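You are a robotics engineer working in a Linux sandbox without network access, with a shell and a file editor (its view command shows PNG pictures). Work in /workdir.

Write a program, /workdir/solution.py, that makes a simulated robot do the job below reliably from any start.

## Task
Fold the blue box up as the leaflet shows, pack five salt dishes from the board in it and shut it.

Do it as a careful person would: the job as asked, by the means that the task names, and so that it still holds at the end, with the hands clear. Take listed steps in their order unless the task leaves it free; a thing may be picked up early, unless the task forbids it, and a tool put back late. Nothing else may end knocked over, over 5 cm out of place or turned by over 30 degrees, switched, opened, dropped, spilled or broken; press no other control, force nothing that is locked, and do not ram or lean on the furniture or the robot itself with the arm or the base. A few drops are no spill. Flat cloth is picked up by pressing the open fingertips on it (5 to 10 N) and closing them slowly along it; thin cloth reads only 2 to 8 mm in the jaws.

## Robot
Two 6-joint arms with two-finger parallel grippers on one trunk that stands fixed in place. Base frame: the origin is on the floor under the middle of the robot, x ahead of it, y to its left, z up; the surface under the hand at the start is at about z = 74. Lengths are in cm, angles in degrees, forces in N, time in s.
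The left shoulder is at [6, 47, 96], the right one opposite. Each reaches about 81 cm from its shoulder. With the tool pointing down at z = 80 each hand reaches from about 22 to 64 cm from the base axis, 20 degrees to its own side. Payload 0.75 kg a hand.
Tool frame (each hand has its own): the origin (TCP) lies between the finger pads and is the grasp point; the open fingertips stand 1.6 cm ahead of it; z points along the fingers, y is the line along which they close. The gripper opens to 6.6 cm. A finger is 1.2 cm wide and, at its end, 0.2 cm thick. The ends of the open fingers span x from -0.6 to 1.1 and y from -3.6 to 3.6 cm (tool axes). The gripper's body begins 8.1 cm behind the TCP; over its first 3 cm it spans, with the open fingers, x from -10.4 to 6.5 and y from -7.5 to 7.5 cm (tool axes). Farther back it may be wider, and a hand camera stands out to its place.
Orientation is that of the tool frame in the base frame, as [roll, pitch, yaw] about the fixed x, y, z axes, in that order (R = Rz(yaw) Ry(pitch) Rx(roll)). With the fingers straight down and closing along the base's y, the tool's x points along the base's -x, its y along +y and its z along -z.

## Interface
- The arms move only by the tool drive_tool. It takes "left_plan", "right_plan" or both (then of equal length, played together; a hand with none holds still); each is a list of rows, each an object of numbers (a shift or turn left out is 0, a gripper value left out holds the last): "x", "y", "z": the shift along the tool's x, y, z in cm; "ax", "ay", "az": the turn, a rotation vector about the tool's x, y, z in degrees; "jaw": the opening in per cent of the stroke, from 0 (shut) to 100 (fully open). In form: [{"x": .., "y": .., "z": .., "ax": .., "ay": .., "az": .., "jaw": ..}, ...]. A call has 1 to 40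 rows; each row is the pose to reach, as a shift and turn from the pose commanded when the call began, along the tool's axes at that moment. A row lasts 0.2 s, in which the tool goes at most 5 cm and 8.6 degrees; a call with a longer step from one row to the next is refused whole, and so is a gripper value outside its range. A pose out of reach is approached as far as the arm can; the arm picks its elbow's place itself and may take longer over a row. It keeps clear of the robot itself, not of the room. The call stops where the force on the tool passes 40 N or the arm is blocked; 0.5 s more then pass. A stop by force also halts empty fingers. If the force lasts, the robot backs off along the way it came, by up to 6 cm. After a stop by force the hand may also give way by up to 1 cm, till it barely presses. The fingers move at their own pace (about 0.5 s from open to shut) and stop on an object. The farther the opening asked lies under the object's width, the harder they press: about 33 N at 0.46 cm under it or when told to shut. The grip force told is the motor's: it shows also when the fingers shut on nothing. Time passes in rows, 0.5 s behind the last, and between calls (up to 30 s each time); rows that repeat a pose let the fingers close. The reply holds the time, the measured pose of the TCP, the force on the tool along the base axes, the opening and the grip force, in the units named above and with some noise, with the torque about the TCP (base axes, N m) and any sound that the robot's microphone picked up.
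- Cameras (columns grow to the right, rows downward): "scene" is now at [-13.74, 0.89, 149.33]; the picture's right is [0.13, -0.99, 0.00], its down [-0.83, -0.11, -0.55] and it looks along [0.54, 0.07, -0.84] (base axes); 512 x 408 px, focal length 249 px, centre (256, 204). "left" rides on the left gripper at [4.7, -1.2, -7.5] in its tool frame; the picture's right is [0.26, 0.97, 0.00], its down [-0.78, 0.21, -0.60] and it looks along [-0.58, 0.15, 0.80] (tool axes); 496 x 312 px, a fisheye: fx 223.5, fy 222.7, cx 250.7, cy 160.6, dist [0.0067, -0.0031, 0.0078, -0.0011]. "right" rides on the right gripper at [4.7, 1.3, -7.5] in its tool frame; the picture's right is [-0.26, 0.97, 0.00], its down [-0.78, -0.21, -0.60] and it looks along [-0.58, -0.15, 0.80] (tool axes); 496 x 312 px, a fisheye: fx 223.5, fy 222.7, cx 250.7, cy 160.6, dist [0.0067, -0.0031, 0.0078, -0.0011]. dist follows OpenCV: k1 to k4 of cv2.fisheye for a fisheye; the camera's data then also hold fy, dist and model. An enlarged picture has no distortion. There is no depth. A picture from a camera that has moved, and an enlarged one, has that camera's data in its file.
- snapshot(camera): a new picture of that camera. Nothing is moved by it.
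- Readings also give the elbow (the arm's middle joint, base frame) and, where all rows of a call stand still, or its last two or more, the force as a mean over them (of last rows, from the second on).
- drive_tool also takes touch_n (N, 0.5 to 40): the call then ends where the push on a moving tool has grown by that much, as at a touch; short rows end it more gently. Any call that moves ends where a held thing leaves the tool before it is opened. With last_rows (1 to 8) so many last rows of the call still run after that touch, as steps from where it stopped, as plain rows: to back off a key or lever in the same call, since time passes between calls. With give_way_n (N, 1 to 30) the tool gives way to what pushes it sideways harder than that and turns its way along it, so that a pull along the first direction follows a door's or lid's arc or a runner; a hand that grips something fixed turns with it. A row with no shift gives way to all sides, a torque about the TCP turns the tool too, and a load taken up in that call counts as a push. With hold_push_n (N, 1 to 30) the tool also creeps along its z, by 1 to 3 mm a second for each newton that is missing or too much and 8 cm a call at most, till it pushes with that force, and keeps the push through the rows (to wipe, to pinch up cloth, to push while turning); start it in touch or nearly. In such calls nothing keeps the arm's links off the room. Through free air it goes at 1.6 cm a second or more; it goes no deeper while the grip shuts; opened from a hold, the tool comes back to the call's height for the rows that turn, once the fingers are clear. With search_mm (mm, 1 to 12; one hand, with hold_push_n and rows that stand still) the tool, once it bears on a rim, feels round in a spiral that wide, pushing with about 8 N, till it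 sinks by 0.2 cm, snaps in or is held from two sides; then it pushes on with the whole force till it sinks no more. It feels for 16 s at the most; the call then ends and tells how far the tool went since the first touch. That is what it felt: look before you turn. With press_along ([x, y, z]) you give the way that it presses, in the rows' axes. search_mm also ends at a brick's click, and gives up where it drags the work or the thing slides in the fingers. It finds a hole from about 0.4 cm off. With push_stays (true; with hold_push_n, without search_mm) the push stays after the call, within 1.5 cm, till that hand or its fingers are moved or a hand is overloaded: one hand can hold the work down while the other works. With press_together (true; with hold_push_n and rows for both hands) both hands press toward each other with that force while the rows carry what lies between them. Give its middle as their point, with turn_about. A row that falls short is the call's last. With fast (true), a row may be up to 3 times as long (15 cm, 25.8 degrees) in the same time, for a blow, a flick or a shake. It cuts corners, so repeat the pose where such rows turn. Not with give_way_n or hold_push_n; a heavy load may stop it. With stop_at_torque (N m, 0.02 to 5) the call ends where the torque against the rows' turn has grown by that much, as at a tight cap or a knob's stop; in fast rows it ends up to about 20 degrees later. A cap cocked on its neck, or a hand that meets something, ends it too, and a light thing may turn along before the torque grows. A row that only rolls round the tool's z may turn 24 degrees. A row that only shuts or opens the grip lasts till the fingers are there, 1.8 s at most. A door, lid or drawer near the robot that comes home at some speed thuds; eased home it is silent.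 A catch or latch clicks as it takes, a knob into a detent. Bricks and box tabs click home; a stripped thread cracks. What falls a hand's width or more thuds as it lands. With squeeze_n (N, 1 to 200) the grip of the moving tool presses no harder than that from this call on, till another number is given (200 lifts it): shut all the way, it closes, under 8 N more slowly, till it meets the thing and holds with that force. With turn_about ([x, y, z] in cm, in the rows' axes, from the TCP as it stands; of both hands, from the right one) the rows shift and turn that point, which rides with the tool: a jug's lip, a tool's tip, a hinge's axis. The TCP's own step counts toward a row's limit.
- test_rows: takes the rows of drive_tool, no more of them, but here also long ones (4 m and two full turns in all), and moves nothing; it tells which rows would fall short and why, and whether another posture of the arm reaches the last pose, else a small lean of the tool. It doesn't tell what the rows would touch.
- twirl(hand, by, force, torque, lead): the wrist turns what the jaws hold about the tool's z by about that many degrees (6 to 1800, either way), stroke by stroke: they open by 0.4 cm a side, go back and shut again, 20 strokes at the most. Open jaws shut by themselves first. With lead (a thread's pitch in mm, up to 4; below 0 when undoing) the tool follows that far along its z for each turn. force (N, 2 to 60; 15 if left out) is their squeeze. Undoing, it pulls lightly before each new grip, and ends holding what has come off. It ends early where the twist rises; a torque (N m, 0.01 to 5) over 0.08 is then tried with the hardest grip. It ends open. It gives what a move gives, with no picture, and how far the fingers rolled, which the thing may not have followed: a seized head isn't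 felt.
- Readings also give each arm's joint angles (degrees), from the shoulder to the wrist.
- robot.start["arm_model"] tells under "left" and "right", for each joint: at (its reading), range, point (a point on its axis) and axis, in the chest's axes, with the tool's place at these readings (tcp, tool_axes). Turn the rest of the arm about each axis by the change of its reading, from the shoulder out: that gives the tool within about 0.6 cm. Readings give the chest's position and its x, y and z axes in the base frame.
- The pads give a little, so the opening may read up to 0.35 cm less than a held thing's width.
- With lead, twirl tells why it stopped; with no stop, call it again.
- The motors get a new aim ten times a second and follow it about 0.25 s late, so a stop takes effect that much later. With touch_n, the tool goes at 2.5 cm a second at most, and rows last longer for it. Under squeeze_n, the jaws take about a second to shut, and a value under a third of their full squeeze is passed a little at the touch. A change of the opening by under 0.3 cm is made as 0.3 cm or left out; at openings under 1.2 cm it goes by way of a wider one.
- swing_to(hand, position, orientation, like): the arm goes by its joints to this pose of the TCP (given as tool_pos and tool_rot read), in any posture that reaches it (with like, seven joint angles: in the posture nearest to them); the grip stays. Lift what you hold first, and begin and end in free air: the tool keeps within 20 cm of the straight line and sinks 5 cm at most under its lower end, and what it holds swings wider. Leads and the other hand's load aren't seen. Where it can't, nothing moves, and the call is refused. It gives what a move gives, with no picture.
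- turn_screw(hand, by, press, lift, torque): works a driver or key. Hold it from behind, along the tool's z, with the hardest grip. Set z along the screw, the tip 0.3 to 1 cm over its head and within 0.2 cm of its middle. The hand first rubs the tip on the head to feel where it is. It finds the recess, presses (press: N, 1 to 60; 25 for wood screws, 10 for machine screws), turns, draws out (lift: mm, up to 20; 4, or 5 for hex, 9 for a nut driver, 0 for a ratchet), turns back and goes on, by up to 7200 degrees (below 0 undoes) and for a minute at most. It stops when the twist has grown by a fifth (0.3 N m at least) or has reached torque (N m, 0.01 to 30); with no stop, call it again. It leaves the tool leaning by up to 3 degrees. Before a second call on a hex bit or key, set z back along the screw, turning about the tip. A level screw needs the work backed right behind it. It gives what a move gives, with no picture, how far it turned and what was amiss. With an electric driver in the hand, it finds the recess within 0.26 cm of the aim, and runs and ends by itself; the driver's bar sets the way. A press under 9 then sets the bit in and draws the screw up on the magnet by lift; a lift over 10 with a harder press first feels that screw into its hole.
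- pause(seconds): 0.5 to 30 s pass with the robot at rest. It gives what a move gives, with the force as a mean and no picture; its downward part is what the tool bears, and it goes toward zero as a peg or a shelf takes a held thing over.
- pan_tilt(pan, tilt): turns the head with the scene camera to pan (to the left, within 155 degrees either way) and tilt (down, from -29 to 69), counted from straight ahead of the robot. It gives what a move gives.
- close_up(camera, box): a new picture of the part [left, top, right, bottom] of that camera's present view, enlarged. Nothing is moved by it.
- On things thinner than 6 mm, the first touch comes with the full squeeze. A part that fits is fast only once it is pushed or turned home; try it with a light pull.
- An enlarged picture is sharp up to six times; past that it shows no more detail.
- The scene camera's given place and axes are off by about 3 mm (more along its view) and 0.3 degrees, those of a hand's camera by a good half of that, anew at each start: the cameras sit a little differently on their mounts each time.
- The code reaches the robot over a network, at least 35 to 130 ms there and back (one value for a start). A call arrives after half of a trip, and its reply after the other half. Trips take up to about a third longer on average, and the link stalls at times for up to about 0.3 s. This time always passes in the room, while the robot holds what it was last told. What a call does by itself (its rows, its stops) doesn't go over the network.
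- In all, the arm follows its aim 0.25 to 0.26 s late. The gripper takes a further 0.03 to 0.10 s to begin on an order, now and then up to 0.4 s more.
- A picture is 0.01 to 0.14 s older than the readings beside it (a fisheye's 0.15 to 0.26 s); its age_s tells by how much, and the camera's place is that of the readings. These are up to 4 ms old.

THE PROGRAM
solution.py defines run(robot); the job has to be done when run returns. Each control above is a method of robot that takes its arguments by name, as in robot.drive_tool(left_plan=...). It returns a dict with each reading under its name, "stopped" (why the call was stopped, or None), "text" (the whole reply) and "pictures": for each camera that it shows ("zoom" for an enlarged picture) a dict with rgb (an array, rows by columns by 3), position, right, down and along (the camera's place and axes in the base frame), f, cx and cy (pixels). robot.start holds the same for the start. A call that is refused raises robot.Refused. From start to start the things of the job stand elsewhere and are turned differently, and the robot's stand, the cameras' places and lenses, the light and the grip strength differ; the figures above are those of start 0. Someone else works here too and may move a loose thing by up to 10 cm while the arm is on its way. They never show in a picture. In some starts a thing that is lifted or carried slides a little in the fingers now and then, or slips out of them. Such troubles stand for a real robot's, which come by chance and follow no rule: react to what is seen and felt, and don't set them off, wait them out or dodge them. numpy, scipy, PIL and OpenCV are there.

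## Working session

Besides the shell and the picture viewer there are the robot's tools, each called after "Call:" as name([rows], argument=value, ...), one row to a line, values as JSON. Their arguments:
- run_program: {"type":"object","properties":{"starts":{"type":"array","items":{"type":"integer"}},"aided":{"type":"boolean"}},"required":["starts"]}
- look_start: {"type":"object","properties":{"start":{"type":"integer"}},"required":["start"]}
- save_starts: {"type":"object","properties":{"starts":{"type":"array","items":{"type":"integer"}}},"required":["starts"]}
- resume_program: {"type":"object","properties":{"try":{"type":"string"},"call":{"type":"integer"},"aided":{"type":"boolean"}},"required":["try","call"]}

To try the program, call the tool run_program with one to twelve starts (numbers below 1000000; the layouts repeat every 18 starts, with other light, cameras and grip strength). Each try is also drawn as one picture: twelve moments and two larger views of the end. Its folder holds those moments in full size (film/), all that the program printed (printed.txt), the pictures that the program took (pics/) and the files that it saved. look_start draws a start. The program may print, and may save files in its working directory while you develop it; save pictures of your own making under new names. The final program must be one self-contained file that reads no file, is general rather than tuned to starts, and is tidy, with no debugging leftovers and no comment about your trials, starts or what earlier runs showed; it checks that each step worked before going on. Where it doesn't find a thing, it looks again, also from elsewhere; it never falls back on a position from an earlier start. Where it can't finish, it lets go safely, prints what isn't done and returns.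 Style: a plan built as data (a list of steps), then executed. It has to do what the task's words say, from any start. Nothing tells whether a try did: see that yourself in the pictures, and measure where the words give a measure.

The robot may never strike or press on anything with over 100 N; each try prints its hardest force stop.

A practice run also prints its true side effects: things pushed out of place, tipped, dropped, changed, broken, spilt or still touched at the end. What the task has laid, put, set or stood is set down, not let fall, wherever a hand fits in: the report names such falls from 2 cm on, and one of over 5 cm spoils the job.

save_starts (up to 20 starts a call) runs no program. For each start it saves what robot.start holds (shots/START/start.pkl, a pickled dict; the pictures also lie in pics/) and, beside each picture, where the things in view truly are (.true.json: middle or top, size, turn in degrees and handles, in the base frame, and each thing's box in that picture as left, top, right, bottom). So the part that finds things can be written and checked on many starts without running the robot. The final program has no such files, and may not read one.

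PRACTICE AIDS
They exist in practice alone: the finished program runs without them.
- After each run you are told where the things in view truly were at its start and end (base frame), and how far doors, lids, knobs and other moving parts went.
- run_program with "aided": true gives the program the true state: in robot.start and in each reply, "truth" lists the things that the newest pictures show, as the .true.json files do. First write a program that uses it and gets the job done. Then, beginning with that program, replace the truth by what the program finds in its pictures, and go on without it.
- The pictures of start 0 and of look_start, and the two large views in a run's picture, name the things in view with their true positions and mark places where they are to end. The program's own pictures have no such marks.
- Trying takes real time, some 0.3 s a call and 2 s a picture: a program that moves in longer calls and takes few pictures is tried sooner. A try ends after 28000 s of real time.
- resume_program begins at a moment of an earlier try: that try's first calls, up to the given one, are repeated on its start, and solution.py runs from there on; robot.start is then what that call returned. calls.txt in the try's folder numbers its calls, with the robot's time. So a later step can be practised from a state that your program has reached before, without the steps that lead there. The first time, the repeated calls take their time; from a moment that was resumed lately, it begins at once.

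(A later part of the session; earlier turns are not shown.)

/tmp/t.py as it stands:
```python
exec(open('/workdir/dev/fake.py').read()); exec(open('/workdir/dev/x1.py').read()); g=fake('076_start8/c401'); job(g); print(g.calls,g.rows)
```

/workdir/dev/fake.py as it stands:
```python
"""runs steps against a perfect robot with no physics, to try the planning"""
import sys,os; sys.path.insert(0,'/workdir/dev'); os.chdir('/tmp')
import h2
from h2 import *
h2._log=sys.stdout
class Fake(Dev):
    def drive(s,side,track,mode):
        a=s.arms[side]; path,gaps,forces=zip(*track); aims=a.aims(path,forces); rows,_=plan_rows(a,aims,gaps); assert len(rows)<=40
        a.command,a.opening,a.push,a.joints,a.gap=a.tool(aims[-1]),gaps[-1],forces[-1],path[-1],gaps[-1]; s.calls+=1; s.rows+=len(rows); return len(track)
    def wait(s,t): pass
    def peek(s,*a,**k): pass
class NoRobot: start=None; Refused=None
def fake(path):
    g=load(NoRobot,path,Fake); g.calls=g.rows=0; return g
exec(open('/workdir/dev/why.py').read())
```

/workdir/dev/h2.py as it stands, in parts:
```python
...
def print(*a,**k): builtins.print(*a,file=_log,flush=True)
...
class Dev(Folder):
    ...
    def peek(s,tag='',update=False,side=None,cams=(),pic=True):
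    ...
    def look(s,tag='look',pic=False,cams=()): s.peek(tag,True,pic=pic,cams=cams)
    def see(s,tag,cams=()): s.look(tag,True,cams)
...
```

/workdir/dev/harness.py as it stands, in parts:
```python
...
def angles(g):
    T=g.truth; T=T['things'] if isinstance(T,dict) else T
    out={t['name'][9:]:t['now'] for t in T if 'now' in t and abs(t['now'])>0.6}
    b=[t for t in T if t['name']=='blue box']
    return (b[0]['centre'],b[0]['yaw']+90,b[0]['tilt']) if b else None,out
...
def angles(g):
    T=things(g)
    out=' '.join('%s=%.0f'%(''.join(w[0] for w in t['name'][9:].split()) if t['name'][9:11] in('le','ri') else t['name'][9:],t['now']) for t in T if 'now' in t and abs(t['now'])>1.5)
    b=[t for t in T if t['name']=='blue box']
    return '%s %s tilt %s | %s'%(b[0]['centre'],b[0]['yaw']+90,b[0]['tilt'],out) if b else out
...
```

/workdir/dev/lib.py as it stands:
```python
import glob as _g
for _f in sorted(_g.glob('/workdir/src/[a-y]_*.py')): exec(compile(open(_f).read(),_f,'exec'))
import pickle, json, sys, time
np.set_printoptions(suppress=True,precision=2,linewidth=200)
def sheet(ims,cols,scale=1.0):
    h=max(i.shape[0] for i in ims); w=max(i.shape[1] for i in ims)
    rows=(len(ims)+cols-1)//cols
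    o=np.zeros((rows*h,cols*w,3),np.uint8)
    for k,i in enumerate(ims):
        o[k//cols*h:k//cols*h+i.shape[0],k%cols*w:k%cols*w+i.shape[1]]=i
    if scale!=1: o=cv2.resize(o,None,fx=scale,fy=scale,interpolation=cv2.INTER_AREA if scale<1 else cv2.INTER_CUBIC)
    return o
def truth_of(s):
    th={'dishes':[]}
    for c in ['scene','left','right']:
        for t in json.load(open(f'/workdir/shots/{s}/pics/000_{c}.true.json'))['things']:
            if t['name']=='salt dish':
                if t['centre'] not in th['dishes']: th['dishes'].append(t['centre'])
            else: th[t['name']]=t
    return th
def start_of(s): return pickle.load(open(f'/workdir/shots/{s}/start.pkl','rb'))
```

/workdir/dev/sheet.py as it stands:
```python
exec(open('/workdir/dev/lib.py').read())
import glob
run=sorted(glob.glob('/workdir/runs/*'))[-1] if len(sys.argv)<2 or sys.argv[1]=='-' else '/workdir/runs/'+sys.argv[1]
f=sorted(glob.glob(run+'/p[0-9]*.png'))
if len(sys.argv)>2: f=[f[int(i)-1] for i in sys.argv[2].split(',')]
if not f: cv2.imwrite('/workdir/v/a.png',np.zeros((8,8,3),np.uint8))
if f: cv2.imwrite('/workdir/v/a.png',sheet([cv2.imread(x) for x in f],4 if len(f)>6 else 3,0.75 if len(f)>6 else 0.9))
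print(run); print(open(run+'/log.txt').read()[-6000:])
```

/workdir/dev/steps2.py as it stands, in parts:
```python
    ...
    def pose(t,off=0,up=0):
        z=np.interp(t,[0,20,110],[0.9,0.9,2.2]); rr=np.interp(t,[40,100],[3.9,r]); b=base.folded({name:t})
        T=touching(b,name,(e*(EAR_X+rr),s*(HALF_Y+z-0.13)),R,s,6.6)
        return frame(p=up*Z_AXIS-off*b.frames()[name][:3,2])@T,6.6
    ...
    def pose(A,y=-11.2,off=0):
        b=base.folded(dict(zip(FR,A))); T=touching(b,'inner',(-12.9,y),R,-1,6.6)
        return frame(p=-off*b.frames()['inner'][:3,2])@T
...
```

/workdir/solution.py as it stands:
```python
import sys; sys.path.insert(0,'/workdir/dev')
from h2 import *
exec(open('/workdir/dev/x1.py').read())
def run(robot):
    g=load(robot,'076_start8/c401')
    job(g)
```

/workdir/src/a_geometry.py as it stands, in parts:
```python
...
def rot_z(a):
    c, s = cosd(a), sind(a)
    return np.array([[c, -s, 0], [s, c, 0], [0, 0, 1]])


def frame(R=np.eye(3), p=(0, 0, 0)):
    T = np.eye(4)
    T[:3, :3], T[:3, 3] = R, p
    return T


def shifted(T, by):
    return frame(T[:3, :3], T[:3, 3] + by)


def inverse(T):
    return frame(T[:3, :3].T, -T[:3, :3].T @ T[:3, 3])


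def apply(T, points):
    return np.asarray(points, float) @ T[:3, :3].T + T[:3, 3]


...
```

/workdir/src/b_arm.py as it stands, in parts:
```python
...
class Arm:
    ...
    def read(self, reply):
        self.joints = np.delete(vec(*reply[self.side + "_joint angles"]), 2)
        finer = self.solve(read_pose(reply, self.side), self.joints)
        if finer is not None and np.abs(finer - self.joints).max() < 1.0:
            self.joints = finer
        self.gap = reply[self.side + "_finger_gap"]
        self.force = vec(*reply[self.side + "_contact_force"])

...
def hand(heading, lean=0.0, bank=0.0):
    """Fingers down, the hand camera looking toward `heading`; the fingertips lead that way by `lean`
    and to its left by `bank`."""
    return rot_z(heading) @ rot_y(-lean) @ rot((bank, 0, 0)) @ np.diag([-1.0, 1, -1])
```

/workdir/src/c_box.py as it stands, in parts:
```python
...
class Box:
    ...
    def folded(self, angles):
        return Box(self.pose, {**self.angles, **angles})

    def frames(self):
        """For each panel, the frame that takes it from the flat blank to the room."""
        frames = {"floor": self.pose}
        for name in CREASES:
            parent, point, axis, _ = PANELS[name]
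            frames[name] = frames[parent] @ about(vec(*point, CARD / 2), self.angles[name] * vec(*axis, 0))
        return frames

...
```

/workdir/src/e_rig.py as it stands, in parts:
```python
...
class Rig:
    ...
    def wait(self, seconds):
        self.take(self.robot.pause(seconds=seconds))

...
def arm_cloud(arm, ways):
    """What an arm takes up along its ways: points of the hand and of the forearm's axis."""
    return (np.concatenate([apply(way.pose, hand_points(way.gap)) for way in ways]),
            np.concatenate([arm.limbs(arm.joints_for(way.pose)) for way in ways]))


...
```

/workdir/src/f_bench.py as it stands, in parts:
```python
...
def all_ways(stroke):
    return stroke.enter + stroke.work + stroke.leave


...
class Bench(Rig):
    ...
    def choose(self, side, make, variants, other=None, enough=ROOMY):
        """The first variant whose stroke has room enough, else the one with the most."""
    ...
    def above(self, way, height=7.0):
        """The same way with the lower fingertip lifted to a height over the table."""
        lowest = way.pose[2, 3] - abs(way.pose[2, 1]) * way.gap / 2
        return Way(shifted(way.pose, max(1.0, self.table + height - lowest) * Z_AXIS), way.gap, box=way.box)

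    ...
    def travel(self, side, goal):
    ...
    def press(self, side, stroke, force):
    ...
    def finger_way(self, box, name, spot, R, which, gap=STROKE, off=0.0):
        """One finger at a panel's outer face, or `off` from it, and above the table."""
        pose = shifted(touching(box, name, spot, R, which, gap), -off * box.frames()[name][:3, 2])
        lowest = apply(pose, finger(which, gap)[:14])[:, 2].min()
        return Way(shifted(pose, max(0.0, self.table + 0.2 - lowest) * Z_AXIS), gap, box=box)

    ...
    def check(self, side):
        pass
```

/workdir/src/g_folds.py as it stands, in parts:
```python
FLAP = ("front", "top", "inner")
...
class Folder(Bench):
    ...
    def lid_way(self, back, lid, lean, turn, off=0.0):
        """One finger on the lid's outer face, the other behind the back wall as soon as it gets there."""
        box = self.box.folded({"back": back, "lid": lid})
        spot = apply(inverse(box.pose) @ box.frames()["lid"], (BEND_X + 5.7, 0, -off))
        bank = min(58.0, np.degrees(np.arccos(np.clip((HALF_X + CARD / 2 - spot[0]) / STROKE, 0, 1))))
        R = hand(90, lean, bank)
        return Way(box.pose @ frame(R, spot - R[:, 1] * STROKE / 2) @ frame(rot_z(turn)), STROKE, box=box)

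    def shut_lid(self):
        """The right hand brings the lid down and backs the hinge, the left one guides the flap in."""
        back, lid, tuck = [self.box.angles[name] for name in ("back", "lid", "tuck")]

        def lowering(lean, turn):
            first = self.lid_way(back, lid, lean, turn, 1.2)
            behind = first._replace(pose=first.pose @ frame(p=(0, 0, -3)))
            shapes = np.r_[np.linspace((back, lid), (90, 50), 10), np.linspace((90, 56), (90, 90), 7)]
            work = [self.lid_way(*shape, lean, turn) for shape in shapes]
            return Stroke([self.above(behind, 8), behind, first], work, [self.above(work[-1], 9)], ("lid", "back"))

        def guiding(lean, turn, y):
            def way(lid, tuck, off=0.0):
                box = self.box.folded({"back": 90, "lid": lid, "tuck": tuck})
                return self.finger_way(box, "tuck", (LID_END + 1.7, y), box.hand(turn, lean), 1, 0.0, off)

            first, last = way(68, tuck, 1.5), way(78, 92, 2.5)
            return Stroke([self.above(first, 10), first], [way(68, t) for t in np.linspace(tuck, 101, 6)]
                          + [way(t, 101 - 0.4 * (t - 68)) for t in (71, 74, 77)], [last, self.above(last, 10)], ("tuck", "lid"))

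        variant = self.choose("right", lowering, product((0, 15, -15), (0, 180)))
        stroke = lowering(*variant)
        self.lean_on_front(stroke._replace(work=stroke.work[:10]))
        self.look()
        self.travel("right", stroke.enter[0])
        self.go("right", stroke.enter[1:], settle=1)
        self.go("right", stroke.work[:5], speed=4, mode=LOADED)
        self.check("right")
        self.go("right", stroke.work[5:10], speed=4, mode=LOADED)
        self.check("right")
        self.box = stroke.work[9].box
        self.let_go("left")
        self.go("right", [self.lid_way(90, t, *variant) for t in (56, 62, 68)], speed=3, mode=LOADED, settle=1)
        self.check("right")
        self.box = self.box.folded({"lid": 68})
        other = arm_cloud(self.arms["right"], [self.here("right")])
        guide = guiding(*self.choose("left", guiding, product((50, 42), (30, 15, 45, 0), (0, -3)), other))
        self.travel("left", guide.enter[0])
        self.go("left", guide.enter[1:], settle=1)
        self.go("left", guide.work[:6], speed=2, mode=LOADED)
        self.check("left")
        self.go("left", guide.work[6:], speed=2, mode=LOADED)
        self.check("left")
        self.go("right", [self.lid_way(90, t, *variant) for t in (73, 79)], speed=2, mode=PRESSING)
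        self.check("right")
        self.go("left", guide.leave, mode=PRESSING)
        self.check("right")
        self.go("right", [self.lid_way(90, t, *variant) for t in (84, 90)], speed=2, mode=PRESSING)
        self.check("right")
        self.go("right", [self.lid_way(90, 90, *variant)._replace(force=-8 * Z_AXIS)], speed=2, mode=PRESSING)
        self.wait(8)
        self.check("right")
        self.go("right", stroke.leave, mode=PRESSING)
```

```bash
cd /workdir; python3 dev/sheet.py
```

```text
/workdir/runs/077_start8
   right lowering 1.5 [0, 0]
   left rest 1.5 [0, 0, 40, -25]
[406] look [36.8, -14.4] 260 tilt 1 | front=89 top=85 inner=94 back=32 lid=32 tuck=67 ls=90 lw=89 rs=90 rfe=90 rbe=90
[412] held [36.7, -14.4] 260 tilt 0 | back=53 lid=45 lbe=87 rw=88 tip [9.73 0.13 6.12] F [-4. -3. -9.] gap 6.57
[414] held [36.7, -14.4] 260 tilt 0 | back=80 lid=61 lbe=89 tip [4.56 0.18 5.3 ] F [ -3.  -4. -10.] gap 6.57
[418] held [37.6, -13.2] 261 tilt 0 | back=76 lid=67 tip [3.69 0.91 5.49] F [-15. -19.  23.] gap 6.59
   left guiding 1.4 [50, 15, 0]
[423] held [37.7, -13.2] 261 tilt 0 | back=79 tuck=80 tip [-5.78  0.36  5.74] F [-9. 26.  5.] gap 0.00
[425] held [37.7, -13.2] 261 tilt 0 | tuck=84 tip [-5.58  0.43  5.57] F [4. 3. 5.] gap 0.00
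[427] held [37.7, -13.3] 261 tilt 0 | back=82 lid=71 lbe=91 rbe=91 tip [3.04 0.93 4.87] F [-12. -14.  26.] gap 6.59
[429] held [37.2, -14.1] 263 tilt 0 | back=86 lid=85 tip [3.37 0.48 3.42] F [-3. -2.  6.] gap 6.59
[431] held [37.0, -14.2] 263 tilt 0 | back=88 lid=90 tip [3.43 0.23 2.69] F [-13. -10.  17.] gap 6.59
[434] held [37.1, -14.2] 263 tilt 0 | tuck=-3 tip [3.33 0.25 2.69] F [-6. -4. 19.] gap 6.59
[437] shut [37.5, -8.9] 261 tilt 0 | back=53 lid=54 lbe=88
```

View /workdir/v/a.png

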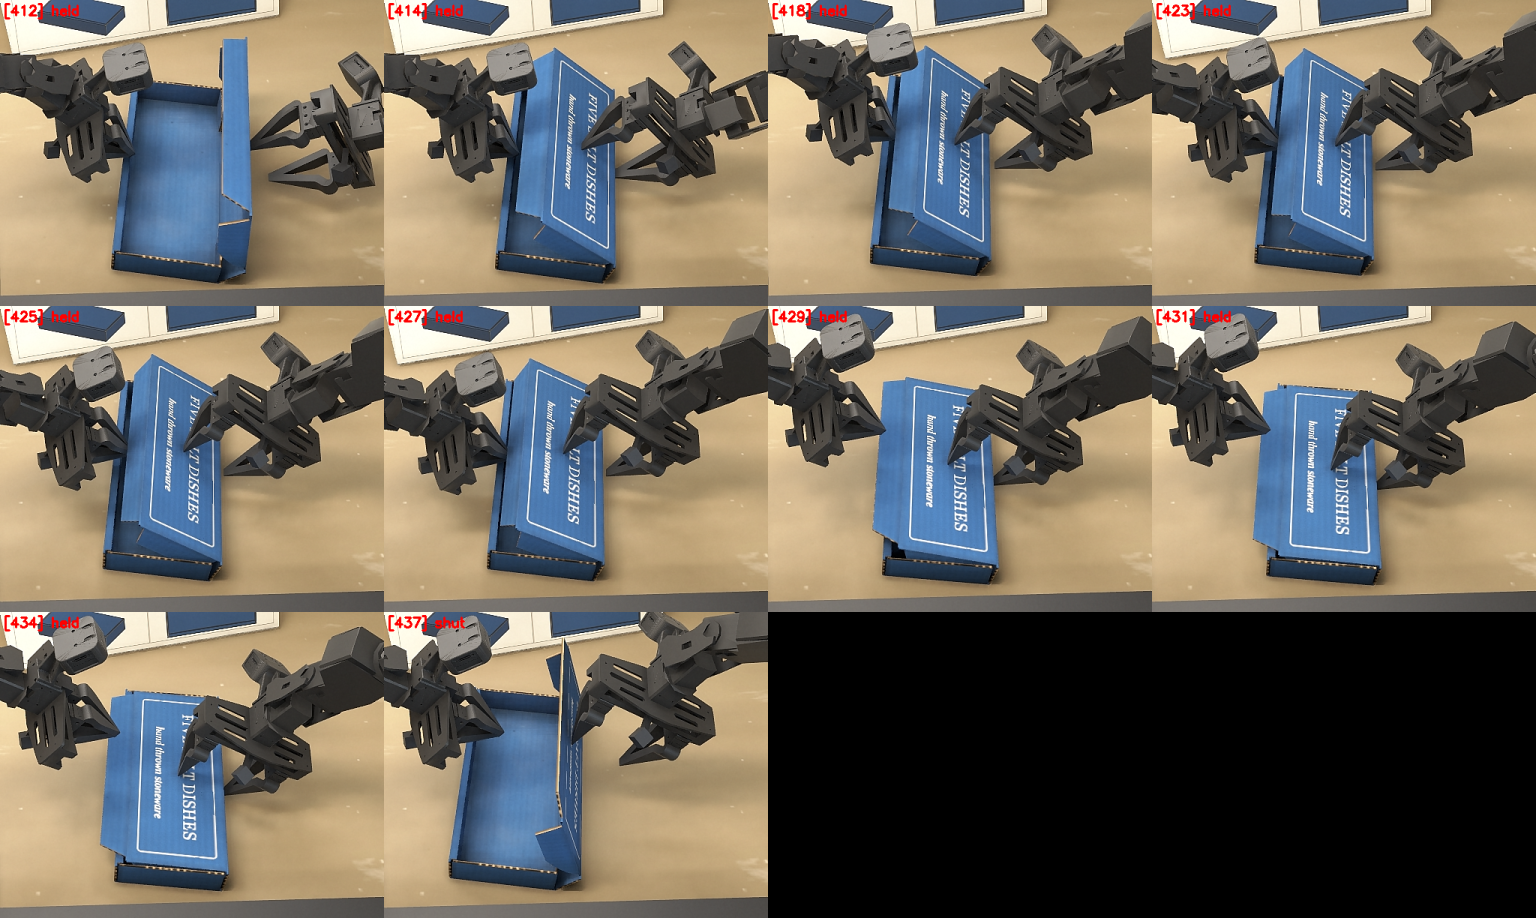

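```bash
cd /workdir; python3 - <<'EOF'
s=open('src/g_folds.py').read()
i=s.index("    def shut_lid(self):")
s=s[:i]+'''    def shut_lid(self):
        """The right hand brings the lid down and backs the hinge, the left one guides the flap in."""
        back, lid = self.box.angles["back"], self.box.angles["lid"]

        def lowering(lean, turn):
            first = self.lid_way(back, lid, lean, turn, 1.2)
            behind = first._replace(pose=first.pose @ frame(p=(0, 0, -3)))
            shapes = np.r_[np.linspace((back, lid), (90, 42), 9), np.linspace((90, 48), (90, 66), 4)]
            work = [self.lid_way(*shape, lean, turn)._replace(force=-np.interp(shape[0], (65, 90), (0, 7)) * self.box.pose[:3, 0])
                    for shape in shapes]
            return Stroke([self.above(behind, 8), behind, first], work, [], ("lid", "back"))

        def guide(lid, tuck, heading, spin, off=0.0, push=0.0):
            box = self.box.folded({"lid": lid, "tuck": tuck})
            R = box.hand(heading, 45) @ rot_z(spin)
            way = self.finger_way(box, "tuck", (LID_END + 2.0, 0), R, np.sign(R[2, 1]), 0.0, off)
            return way._replace(force=push * box.pose[:3, 0])

        variant = self.choose("right", lowering, product((0, 15, -15), (0, 180)))
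        stroke = lowering(*variant)
        other = arm_cloud(self.arms["right"], all_ways(stroke)[::2])

        def backstop(heading, spin):
            down = Way(frame(self.box.hand(heading, 45) @ rot_z(spin), self.box.at(-HALF_X + 0.7, 0, WALL + 0.3)), 0.0, box=self.box)
            return Stroke([self.above(down, 8), self.above(down, 5.2)], [down._replace(box=stroke.work[-1].box)], [], FLAP + ("tuck",))

        posture = self.choose("left", backstop, product((15, 25, 5, -10), (90, -90)), other)
        self.press("left", backstop(*posture), 14.0)
        self.look()
        stroke = lowering(*variant)
        self.travel("right", stroke.enter[0])
        self.go("right", stroke.enter[1:], settle=1)
        self.go("right", stroke.work[:6], speed=4, mode=LOADED)
        self.go("right", stroke.work[6:9], speed=3, mode=PRESSING)
        self.wait(5)
        self.check("right")
        self.go("right", stroke.work[9:], speed=3, mode=PRESSING)
        self.wait(3)
        self.check("right")
        self.go("right", [self.lid_way(90, 66, *variant)], mode=PRESSING)
        self.box, self.holding["left"] = stroke.work[-1].box, None
        here = self.here("left")
        self.go("left", [Way(shifted(here.pose, 0.3 * Z_AXIS), 0.0), Way(shifted(here.pose, self.box.pose[:3, :3] @ (-3, 0, 1)), 0.0)],
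                speed=4, mode=PRESSING)
        self.see("free")
        lid, tuck = self.box.angles["lid"], self.box.angles["tuck"]
        self.go("left", [guide(lid, tuck, *posture, 0.8)], settle=1)
        self.go("left", [guide(lid, t, *posture, push=0.15 * (t - tuck)) for t in np.linspace(tuck, 101, 6)], speed=2, mode=PRESSING)
        self.check("left")
'''
open('src/g_folds.py','w').write(s)
EOF
cat > dev/x1.py <<'EOF'
def job(g):
    g.focus=(2,0,5); g.mag=4.5
    g.shut_lid()
EOF
python3 /tmp/t.py
```

```text
   right lowering 1.5 [0, 0]
   left backstop 1.5 [15, -90]
14 123
```

Call:
resume_program(try="076_start8", call=401, aided=true)

```text
start 8: the program ran to its end; ended at 870 s after 23 calls; force stops 0; side effects: gift box lid is still touched; gift box flap is still touched; picture: runs/078_start8/film.png
truly, at the start (base frame, cm): blue box middle [35.4, -13.8, 74.1], turned -86.0 degrees; salt dish middle [46.4, 22.6, 76.4], turned -100.0 degrees; blue box inside top [35.6, -13.8, 74.3], turned -86.0 degrees; salt dish middle [33.2, 17.3, 76.4], turned -100.0 degrees; salt dish middle [38.5, 24.0, 76.4], turned -100.0 degrees; salt dish middle [41.1, 15.8, 76.4], turned -100.0 degrees; salt dish middle [30.6, 25.5, 76.4], turned -100.0 degrees; board middle [37.8, 20.3, 74.6], turned -100.0 degrees; blue box left side middle [34.2, 1.3, 74.1], turned to 0.0 degrees (shut 90.0, open 0.0); blue box left back ear middle [42.3, 1.9, 74.1], turned to 0.0 degrees (shut 90.0, open 0.0); blue box left front ear middle [26.0, 0.6, 74.1], turned to 0.0 degrees (shut 90.0, open 0.0); blue box back wall middle [43.5, -13.1, 74.1], turned to -0.0 degrees (shut 90.0, open 0.0); blue box front wall middle [27.3, -14.4, 74.1], turned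 to -0.0 degrees (shut 90.0, open 0.0); blue box wall top middle [25.0, -14.6, 74.1], turned to -0.0 degrees (shut 90.0, open 0.0); blue box inner wall middle [22.8, -14.8, 74.1], turned to 0.0 degrees (shut 90.0, open 0.0); blue box left lid wing middle [50.3, 1.6, 74.1], turned to 0.0 degrees (shut 90.0, open 0.0)
truly, at the end (base frame, cm): blue box middle [36.9, -11.7, 74.1], turned 176.0 degrees; salt dish middle [46.4, 22.6, 76.4], turned -100.0 degrees; blue box inside top [36.9, -11.8, 74.3], turned 176.0 degrees; salt dish middle [33.2, 17.3, 76.4], turned -100.0 degrees; salt dish middle [38.5, 24.0, 76.4], turned -100.0 degrees; salt dish middle [41.1, 15.8, 76.4], turned -100.0 degrees; salt dish middle [30.6, 25.5, 76.4], turned -100.0 degrees; blue box lid flap middle [36.9, -10.9, 83.8], turned to 147.9 degrees (shut 90.0, open 0.0); blue box lid middle [36.7, -14.7, 81.6], turned to 66.6 degrees (shut 90.0, open 0.0); blue box back wall middle [36.4, -18.4, 76.0], turned to 72.7 degrees (shut 90.0, open 0.0); blue box wall top middle [37.3, -5.8, 78.1], turned to 90.7 degrees (shut 90.0, open 0.0); blue box inner wall middle [37.2, -6.2, 76.1], turned to 88.3 degrees (shut 90.0, open 0.0); blue box front wall middle [37.3, -5.5, 76.1], turned to 89.2 degrees (shut 90.0, open 0.0); blue box right back ear middle [25.6, -16.8, 76.1], turned to 88.4 degrees (shut 90.0, open 0.0); blue box right lid wing middle [24.0, -12.7, 80.7], turned to 88.4 degrees (shut 90.0, open 0.0); blue box left back ear middle [47.3, -18.3, 76.1], turned to 88.3 degrees (shut 90.0, open 0.0)
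truly, parts that move: blue box left side turns from 90 (shut) to 0 (open) degrees: 0 at the start, 0 to 90.4 on the way, 90.4 at the end; blue box left back ear turns from 90 (shut) to 0 (open) degrees: 0 at the start, 0 to 90.5 on the way, 88.3 at the end; blue box left front ear turns from 90 (shut) to 0 (open) degrees: 0 at the start, 0 to 0 on the way, 0 at the end; blue box back wall turns from 90 (shut) to 0 (open) degrees: -0 at the start, -0 to 90.7 on the way, 72.7 at the end; blue box front wall turns from 90 (shut) to 0 (open) degrees: -0 at the start, -0 to 90.7 on the way, 89.2 at the end; blue box wall top turns from 90 (shut) to 0 (open) degrees: -0 at the start, -0 to 90.7 on the way, 90.7 at the end; blue box inner wall turns from 90 (shut) to 0 (open) degrees: 0 at the start, 0 to 93.6 on the way, 88.3 at the end; blue box left lid wing turns from 90 (shut) to 0 (open) degrees: 0 at the start, 0 to 89.4 on the way, 88.9 at the end
```

```bash
cd /workdir; python3 dev/sheet.py
```

```text
/workdir/runs/078_start8
   right lowering 1.5 [0, 0]
   left backstop 1.5 [15, -90]
[406] look [36.7, -14.4] 260 tilt 0 | front=89 top=85 inner=94 back=31 lid=32 tuck=67 ls=90 lw=89 rs=90 rbe=90
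[414] held [36.9, -13.5] 259 tilt 2 | top=90 inner=89 back=91 lid=43 lbe=90 rw=88 tip [ 3.37 -1.    6.21] F [ -2.  -6. -10.] gap 6.59
[417] held [37.0, -13.4] 259 tilt 0 | lid=56 tip [ 2.73 -0.75  5.42] F [ -7. -14.  -1.] gap 6.47
[420] free [37.0, -13.3] 260 tilt 0 | back=83 lid=68 tuck=53 rbe=89
[424] held [36.9, -11.7] 266 tilt 0 | back=73 lid=67 tuck=147 tip [-1.97 -2.15  7.91] F [-4. 20. -2.] gap 0.00
```

View /workdir/v/a.png

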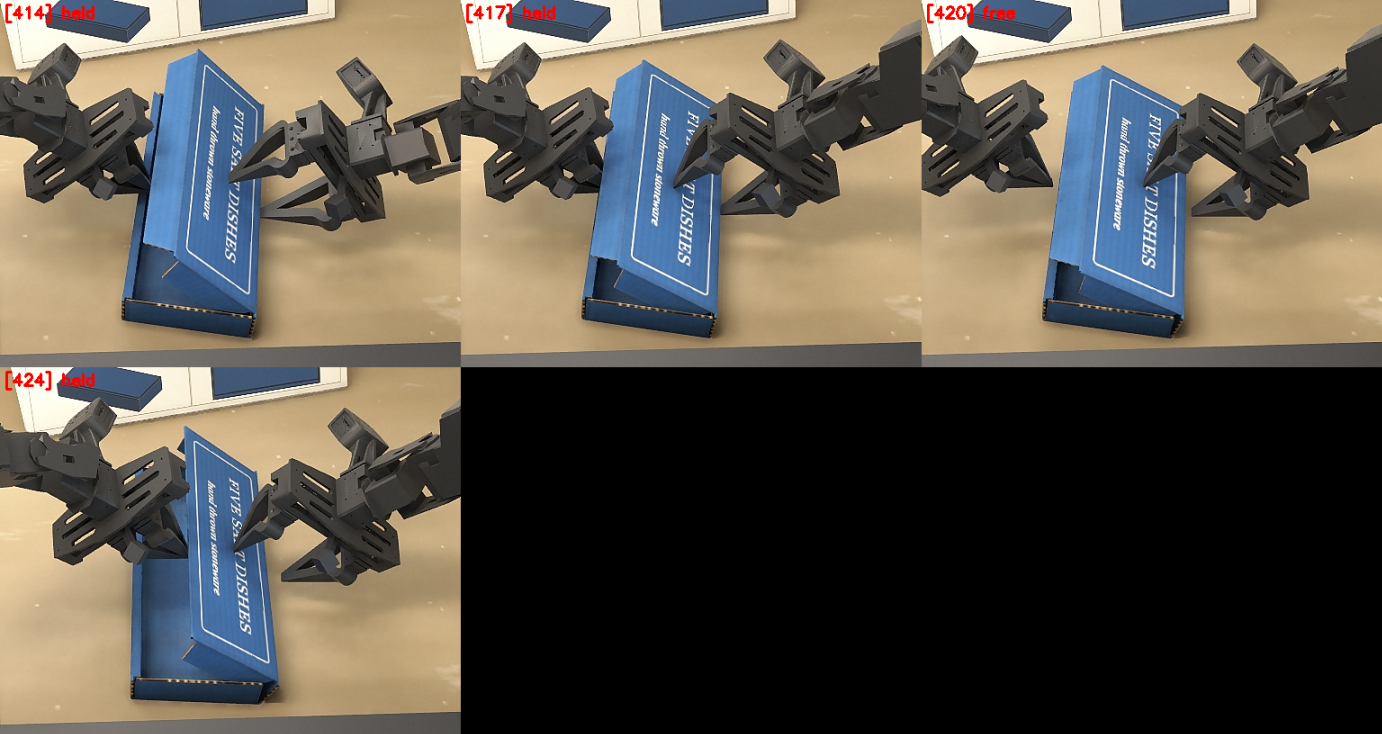

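```bash
cd /workdir; cat > dev/x1.py <<'EOF'
def job(g):
    g.focus=(0,-4,5); g.mag=6
    def guide(lid, tuck, off=0.0):
        box = g.box.folded({"lid": lid, "tuck": tuck})
        R = box.hand(15, 45) @ rot_z(-90)
        return g.finger_way(box, "tuck", (LID_END + 2.0, 0), R, np.sign(R[2, 1]), 0.0, off)
    def edge(): return apply(inverse(g.box.pose)@g.box.frames()['tuck'],(TUCK_END,0,0)).round(2)
    g.look(); A=g.box.angles; print(edge())
    e=180-A['back']-A['lid']
    g.go('left',[guide(A['lid'],A['tuck'],0.8)],settle=1)
    g.go('left',[guide(A['lid'],t) for t in np.linspace(A['tuck'],100,6)],speed=2,mode=PRESSING); g.peek('pushed',True,'left'); print(edge())
    for k in range(4):
        A=g.box.angles; e=180-A['back']-A['lid']; step=min(6,e-12)
        if step<1: break
        g.go('left',[guide(A['lid']+step,100)],speed=2,mode=PRESSING)
        g.go('right',[g.lid_way(90,90-e+step+2,0,0)],speed=2,mode=PRESSING); g.peek('lower',True,'right'); print(edge())
    g.go('left',[Way(shifted(g.here('left').pose,g.box.pose[:3,:3]@(-3,0,1.5)),0.0)],speed=3,mode=PRESSING); g.peek('off',True,'right'); print(edge())
    g.go('right',[g.lid_way(90,t,0,0) for t in (84,90)],speed=2,mode=PRESSING); g.peek('down',True,'right')
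    g.go('right',[g.lid_way(90,90,0,0)._replace(force=-10*Z_AXIS)],speed=2,mode=PRESSING); g.wait(8); g.peek('pressed',True,'right')
    g.go('right',[g.above(g.lid_way(90,90,0,0),13)],speed=5,mode=PRESSING); g.wait(3); g.see('free',('right',)); print(g.heard[-100:])
EOF
sed -i 's#076_start8/c401#078_start8/c420#' solution.py /tmp/t.py; python3 /tmp/t.py
```

```text
[-6.   -0.    8.29]
[-6.   -0.    8.29]
[-6.   -0.    8.29]
[-6.   -0.    8.29]
[-6.   -0.    8.29]
[-6.   -0.    8.29]
[-6.   -0.    8.29]
 click, click
14 50
```

Call:
resume_program(try="078_start8", call=420, aided=true)

```text
start 8: the program ran to its end; ended at 903 s after 28 calls; force stops 0; side effects: gift box lid is still touched; picture: runs/079_start8/film.png
truly, at the start (base frame, cm): blue box middle [35.4, -13.8, 74.1], turned -86.0 degrees; salt dish middle [46.4, 22.6, 76.4], turned -100.0 degrees; blue box inside top [35.6, -13.8, 74.3], turned -86.0 degrees; salt dish middle [33.2, 17.3, 76.4], turned -100.0 degrees; salt dish middle [38.5, 24.0, 76.4], turned -100.0 degrees; salt dish middle [41.1, 15.8, 76.4], turned -100.0 degrees; salt dish middle [30.6, 25.5, 76.4], turned -100.0 degrees; board middle [37.8, 20.3, 74.6], turned -100.0 degrees; blue box left side middle [34.2, 1.3, 74.1], turned to 0.0 degrees (shut 90.0, open 0.0); blue box left back ear middle [42.3, 1.9, 74.1], turned to 0.0 degrees (shut 90.0, open 0.0); blue box left front ear middle [26.0, 0.6, 74.1], turned to 0.0 degrees (shut 90.0, open 0.0); blue box back wall middle [43.5, -13.1, 74.1], turned to -0.0 degrees (shut 90.0, open 0.0); blue box front wall middle [27.3, -14.4, 74.1], turned to -0.0 degrees (shut 90.0, open 0.0); blue box wall top middle [25.0, -14.6, 74.1], turned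 to -0.0 degrees (shut 90.0, open 0.0); blue box inner wall middle [22.8, -14.8, 74.1], turned to 0.0 degrees (shut 90.0, open 0.0); blue box left lid wing middle [50.3, 1.6, 74.1], turned to 0.0 degrees (shut 90.0, open 0.0)
truly, at the end (base frame, cm): blue box middle [40.8, -1.1, 74.1], turned 175.0 degrees; salt dish middle [46.4, 22.6, 76.4], turned -100.0 degrees; blue box inside top [40.8, -1.3, 74.3], turned 175.0 degrees; salt dish middle [33.2, 17.3, 76.4], turned -100.0 degrees; salt dish middle [38.5, 24.0, 76.4], turned -100.0 degrees; salt dish middle [41.1, 15.8, 76.4], turned -100.0 degrees; salt dish middle [30.6, 25.5, 76.4], turned -100.0 degrees; blue box lid flap middle [40.8, -1.1, 86.9], turned to 54.5 degrees (shut 90.0, open 0.0); blue box lid middle [40.4, -5.8, 82.2], turned to 62.7 degrees (shut 90.0, open 0.0); blue box wall top middle [41.3, 4.7, 78.1], turned to 90.6 degrees (shut 90.0, open 0.0); blue box back wall middle [40.2, -8.2, 75.9], turned to 62.3 degrees (shut 90.0, open 0.0); blue box inner wall middle [41.2, 4.3, 76.1], turned to 88.3 degrees (shut 90.0, open 0.0); blue box right lid wing middle [27.8, -3.5, 81.6], turned to 88.4 degrees (shut 90.0, open 0.0); blue box front wall middle [41.3, 5.1, 76.1], turned to 89.2 degrees (shut 90.0, open 0.0); blue box left lid wing middle [53.2, -5.5, 81.6], turned to 88.9 degrees (shut 90.0, open 0.0); blue box right back ear middle [29.5, -6.1, 76.1], turned to 88.8 degrees (shut 90.0, open 0.0)
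truly, parts that move: blue box left side turns from 90 (shut) to 0 (open) degrees: 0 at the start, 0 to 90.4 on the way, 90.4 at the end; blue box left back ear turns from 90 (shut) to 0 (open) degrees: 0 at the start, 0 to 98.4 on the way, 98.4 at the end; blue box left front ear turns from 90 (shut) to 0 (open) degrees: 0 at the start, 0 to 0 on the way, 0 at the end; blue box back wall turns from 90 (shut) to 0 (open) degrees: -0 at the start, -0 to 91.1 on the way, 62.3 at the end; blue box front wall turns from 90 (shut) to 0 (open) degrees: -0 at the start, -0 to 90.7 on the way, 89.2 at the end; blue box wall top turns from 90 (shut) to 0 (open) degrees: -0 at the start, -0 to 90.7 on the way, 90.6 at the end; blue box inner wall turns from 90 (shut) to 0 (open) degrees: 0 at the start, 0 to 93.6 on the way, 88.3 at the end; blue box left lid wing turns from 90 (shut) to 0 (open) degrees: 0 at the start, 0 to 89.4 on the way, 88.9 at the end
```

```bash
cd /workdir; python3 dev/sheet.py
```

```text
/workdir/runs/079_start8
[421] look [37.0, -13.3] 260 tilt 0 | front=89 top=91 inner=88 back=83 lid=68 tuck=53 lbe=89 lw=89 rbe=89 rw=88
[-6.   -0.    8.29]
[425] pushed [37.5, -13.2] 259 tilt 0 | back=80 tuck=86 tip [-4.74  0.46  7.08] F [-11.  26.   0.] gap 0.00
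[-4.55 -0.    7.57]
[428] lower [38.2, -12.1] 260 tilt 0 | back=86 lid=59 tuck=122 tip [3.74 0.55 5.03] F [-13. -14.  13.] gap 6.57
[-3.05  0.    7.42]
[431] lower [38.8, -10.7] 261 tilt 0 | lid=56 tuck=113 tip [3.83 0.38 5.23] F [-13. -12.  13.] gap 6.57
[-3.11 -0.    8.23]
[434] lower [39.4, -9.1] 262 tilt 0 | back=82 lid=53 tip [4.04 0.44 5.47] F [-12. -12.  13.] gap 6.55
[-2.44 -0.    9.17]
[437] lower [40.0, -7.2] 264 tilt 0 | back=76 tuck=110 tip [4.4  0.45 5.59] F [-14. -12.  12.] gap 6.55
[-1.56  0.   10.23]
[439] off [40.0, -6.6] 265 tilt 0 | back=73 lid=54 tuck=66 tip [ 6.24 -0.12  5.46] F [-9. -8.  8.] gap 6.59
[-2.42 -0.   12.32]
[441] down [40.6, -5.5] 266 tilt 0 | back=91 lid=81 tuck=56 lbe=90 tip [3.36 0.44 3.22] F [-13. -11.  11.] gap 6.59
[444] pressed [40.9, -4.8] 265 tilt 0 | lid=84 tuck=36 lbe=98 rbe=99 tip [3.75 0.23 2.91] F [-7. -9. 18.] gap 6.59
[448] free [40.8, -1.1] 265 tilt 0 | back=62 lid=63 tuck=54 rs=90 rbe=89
 click, click
```

View /workdir/v/a.png

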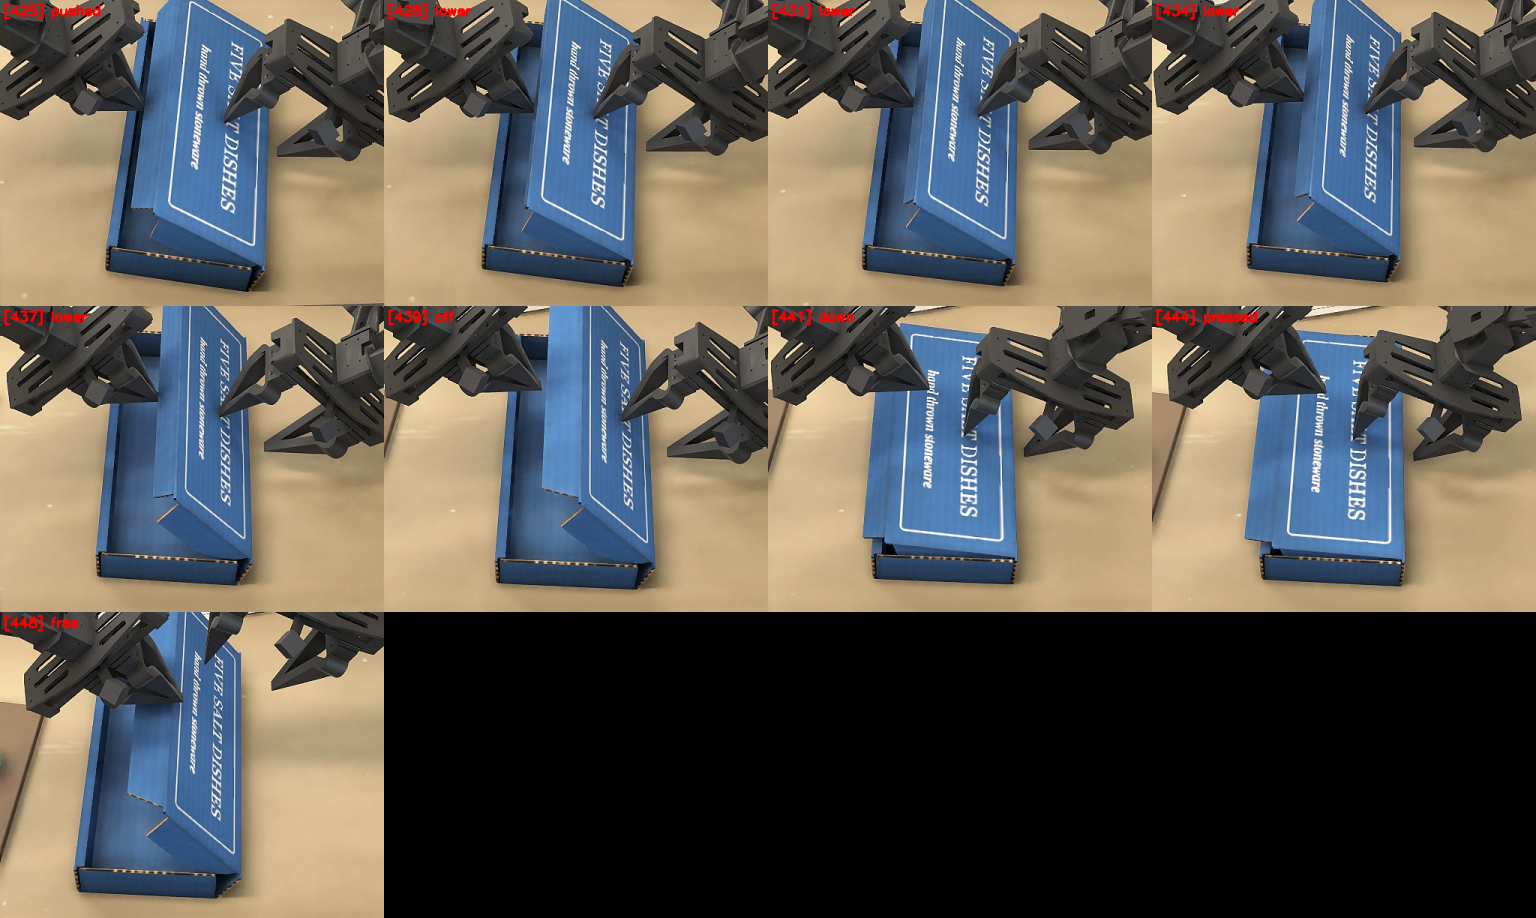

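```bash
cd /workdir; cat > dev/x1.py <<'EOF'
def job(g):
    g.focus=(0,-4,5); g.mag=5
    def edge(): return apply(inverse(g.box.pose)@g.box.frames()['tuck'],(TUCK_END,0,0)).round(2)
    def rel(side,d,**k): h=g.here(side); g.go(side,[Way(shifted(h.pose,g.box.pose[:3,:3]@d),h.gap,g.arms[side].push)],speed=3,mode=PRESSING,**k)
    rel('left',(0.5,0,0.9)); g.wait(8); g.peek('over',True,'left')
    R=g.box.hand(15,45)@rot_z(-90)
    g.go('left',[Way(frame(R,g.box.at(-5,0,6.5)),0.0),Way(frame(R,g.box.at(-8.5,0,6.5)),0.0),Way(frame(R,g.box.at(-8.5,0,2.5)),0.0)],speed=4,mode=PRESSING); g.see('out'); print(edge())
    g.go('left',[Way(frame(R,g.box.at(-6.5,0,2.5)),0.0)],speed=3,settle=1)
    for t in (60,68,74,80,90):
        g.go('right',[g.lid_way(90,t,0,0)._replace(force=-3*g.box.pose[:3,0]-2*Z_AXIS)],speed=2,mode=PRESSING); g.peek('lower %d'%t,False,'right')
    g.go('right',[g.lid_way(90,90,0,0)._replace(force=-10*Z_AXIS)],speed=2,mode=PRESSING); g.wait(8); g.peek('pressed',True,'right')
    g.go('right',[g.above(g.lid_way(90,90,0,0),13)],speed=5,mode=PRESSING); g.wait(3); g.see('free',('right',)); print(g.heard[-100:])
EOF
sed -i 's#078_start8/c420#078_start8/c424#' solution.py /tmp/t.py; python3 /tmp/t.py
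```

```text
[-6.   -0.    8.29]
 click, click
10 48
```

Call:
resume_program(try="078_start8", call=424, aided=true)

```text
start 8: the program crashed; ended at 901 s after 21 calls; force stops 3, the hardest at 40 N; side effects: gift box front is still touched; gift box back is still touched; gift box lid is still touched; picture: runs/080_start8/film.png
truly, at the start (base frame, cm): blue box middle [35.4, -13.8, 74.1], turned -86.0 degrees; salt dish middle [46.4, 22.6, 76.4], turned -100.0 degrees; blue box inside top [35.6, -13.8, 74.3], turned -86.0 degrees; salt dish middle [33.2, 17.3, 76.4], turned -100.0 degrees; salt dish middle [38.5, 24.0, 76.4], turned -100.0 degrees; salt dish middle [41.1, 15.8, 76.4], turned -100.0 degrees; salt dish middle [30.6, 25.5, 76.4], turned -100.0 degrees; board middle [37.8, 20.3, 74.6], turned -100.0 degrees; blue box left side middle [34.2, 1.3, 74.1], turned to 0.0 degrees (shut 90.0, open 0.0); blue box left back ear middle [42.3, 1.9, 74.1], turned to 0.0 degrees (shut 90.0, open 0.0); blue box left front ear middle [26.0, 0.6, 74.1], turned to 0.0 degrees (shut 90.0, open 0.0); blue box back wall middle [43.5, -13.1, 74.1], turned to -0.0 degrees (shut 90.0, open 0.0); blue box front wall middle [27.3, -14.4, 74.1], turned to -0.0 degrees (shut 90.0, open 0.0); blue box wall top middle [25.0, -14.6, 74.1], turned to -0.0 degrees (shut 90.0, open 0.0); blue box inner wall middle [22.8, -14.8, 74.1], turned to 0.0 degrees (shut 90.0, open 0.0); blue box left lid wing middle [50.3, 1.6, 74.1], turned to 0.0 degrees (shut 90.0, open 0.0)
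truly, at the end (base frame, cm): blue box middle [37.8, -11.2, 74.1], turned 177.0 degrees; salt dish middle [46.4, 22.6, 76.4], turned -100.0 degrees; blue box inside top [37.8, -11.4, 74.3], turned 177.0 degrees; salt dish middle [33.2, 17.3, 76.4], turned -100.0 degrees; salt dish middle [38.5, 24.0, 76.4], turned -100.0 degrees; salt dish middle [41.1, 15.8, 76.4], turned -100.0 degrees; salt dish middle [30.6, 25.5, 76.4], turned -100.0 degrees; blue box wall top middle [38.1, -5.4, 78.0], turned to 90.5 degrees (shut 90.0, open 0.0); blue box front wall middle [38.1, -5.1, 76.1], turned to 90.6 degrees (shut 90.0, open 0.0); blue box lid flap middle [38.1, -6.0, 79.7], turned to 91.8 degrees (shut 90.0, open 0.0); blue box inner wall middle [38.1, -5.8, 76.1], turned to 88.5 degrees (shut 90.0, open 0.0); blue box lid middle [37.8, -11.8, 79.6], turned to 72.5 degrees (shut 90.0, open 0.0); blue box back wall middle [37.5, -17.3, 76.1], turned to 91.3 degrees (shut 90.0, open 0.0); blue box right front ear middle [27.4, -4.9, 76.1], turned to 90.0 degrees (shut 90.0, open 0.0); blue box right back ear middle [26.6, -15.9, 76.1], turned to 104.9 degrees (shut 90.0, open 0.0); blue box right lid wing middle [25.1, -10.6, 78.3], turned to 88.4 degrees (shut 90.0, open 0.0)
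truly, parts that move: blue box left side turns from 90 (shut) to 0 (open) degrees: 0 at the start, 0 to 0 on the way, 0 at the end; blue box left back ear turns from 90 (shut) to 0 (open) degrees: 0 at the start, 0 to 0 on the way, 0 at the end; blue box left front ear turns from 90 (shut) to 0 (open) degrees: 0 at the start, 0 to 0 on the way, 0 at the end; blue box back wall turns from 90 (shut) to 0 (open) degrees: -0 at the start, -0 to 91.7 on the way, 91.3 at the end; blue box front wall turns from 90 (shut) to 0 (open) degrees: -0 at the start, -0 to 90.6 on the way, 90.6 at the end; blue box wall top turns from 90 (shut) to 0 (open) degrees: -0 at the start, -0 to 90.7 on the way, 90.5 at the end; blue box inner wall turns from 90 (shut) to 0 (open) degrees: 0 at the start, 0 to 88.5 on the way, 88.5 at the end; blue box left lid wing turns from 90 (shut) to 0 (open) degrees: 0 at the start, 0 to 88.9 on the way, 88.9 at the end
Traceback (most recent call last):
  File "solution.py", line 6, in run
    job(g)
    ~~~^^^
  File "<string>", line 10, in job
  File "/workdir/src/e_rig.py", line 107, in go
    self.play(side, track + track[-1:] * dwell, mode)
    ~~~~~~~~~^^^^^^^^^^^^^^^^^^^^^^^^^^^^^^^^^^^^^^^^
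  File "/workdir/src/e_rig.py", line 84, in play
    raise Blocked(f"the {side} hand meets too much force")
h2.Blocked: the right hand meets too much force
```

```bash
cd /workdir; python3 dev/sheet.py
```

```text
/workdir/runs/080_start8
[427] over [37.0, -11.5] 266 tilt 0 | front=89 top=91 inner=88 back=70 lid=67 tuck=155 rs=90 rfe=90 rw=88 tip [-1.28 -2.76  8.52] F [  7.   0. -16.] gap 0.00
[429] out [37.1, -11.5] 267 tilt 0 | back=73 tuck=92
[-3.27  0.    8.75]
[433] lower 60 [37.1, -11.3] 266 tilt 0 | back=91 lid=60 rbe=90 tip [ 3.59 -0.44  4.83] F [-12. -12.   7.] gap 6.59
[435] lower 68 [37.1, -11.3] 266 tilt 0 | lid=68 tip [ 3.46 -0.35  4.3 ] F [-11. -12.   7.] gap 6.59
[437] lower 74 [37.1, -11.3] 266 tilt 0 | lid=72 tip [ 3.3  -0.27  4.01] F [-13. -14.   9.] gap 6.59
[439] lower 80 [37.2, -11.2] 266 tilt 0 | rbe=98 tip [ 3.15 -0.1   4.03] F [-12. -16.  16.] gap 6.53
NOTE 440 stopped in row 3 (right hand): the force on the tool passed its limit at 40 N (the reading []
NOTE 442 stopped in row 6 (right hand): the force on the tool passed its limit at 40 N (the reading []
NOTE 444 stopped in row 12 (right hand): the force on the tool passed its limit at 40 N (the readin []
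```

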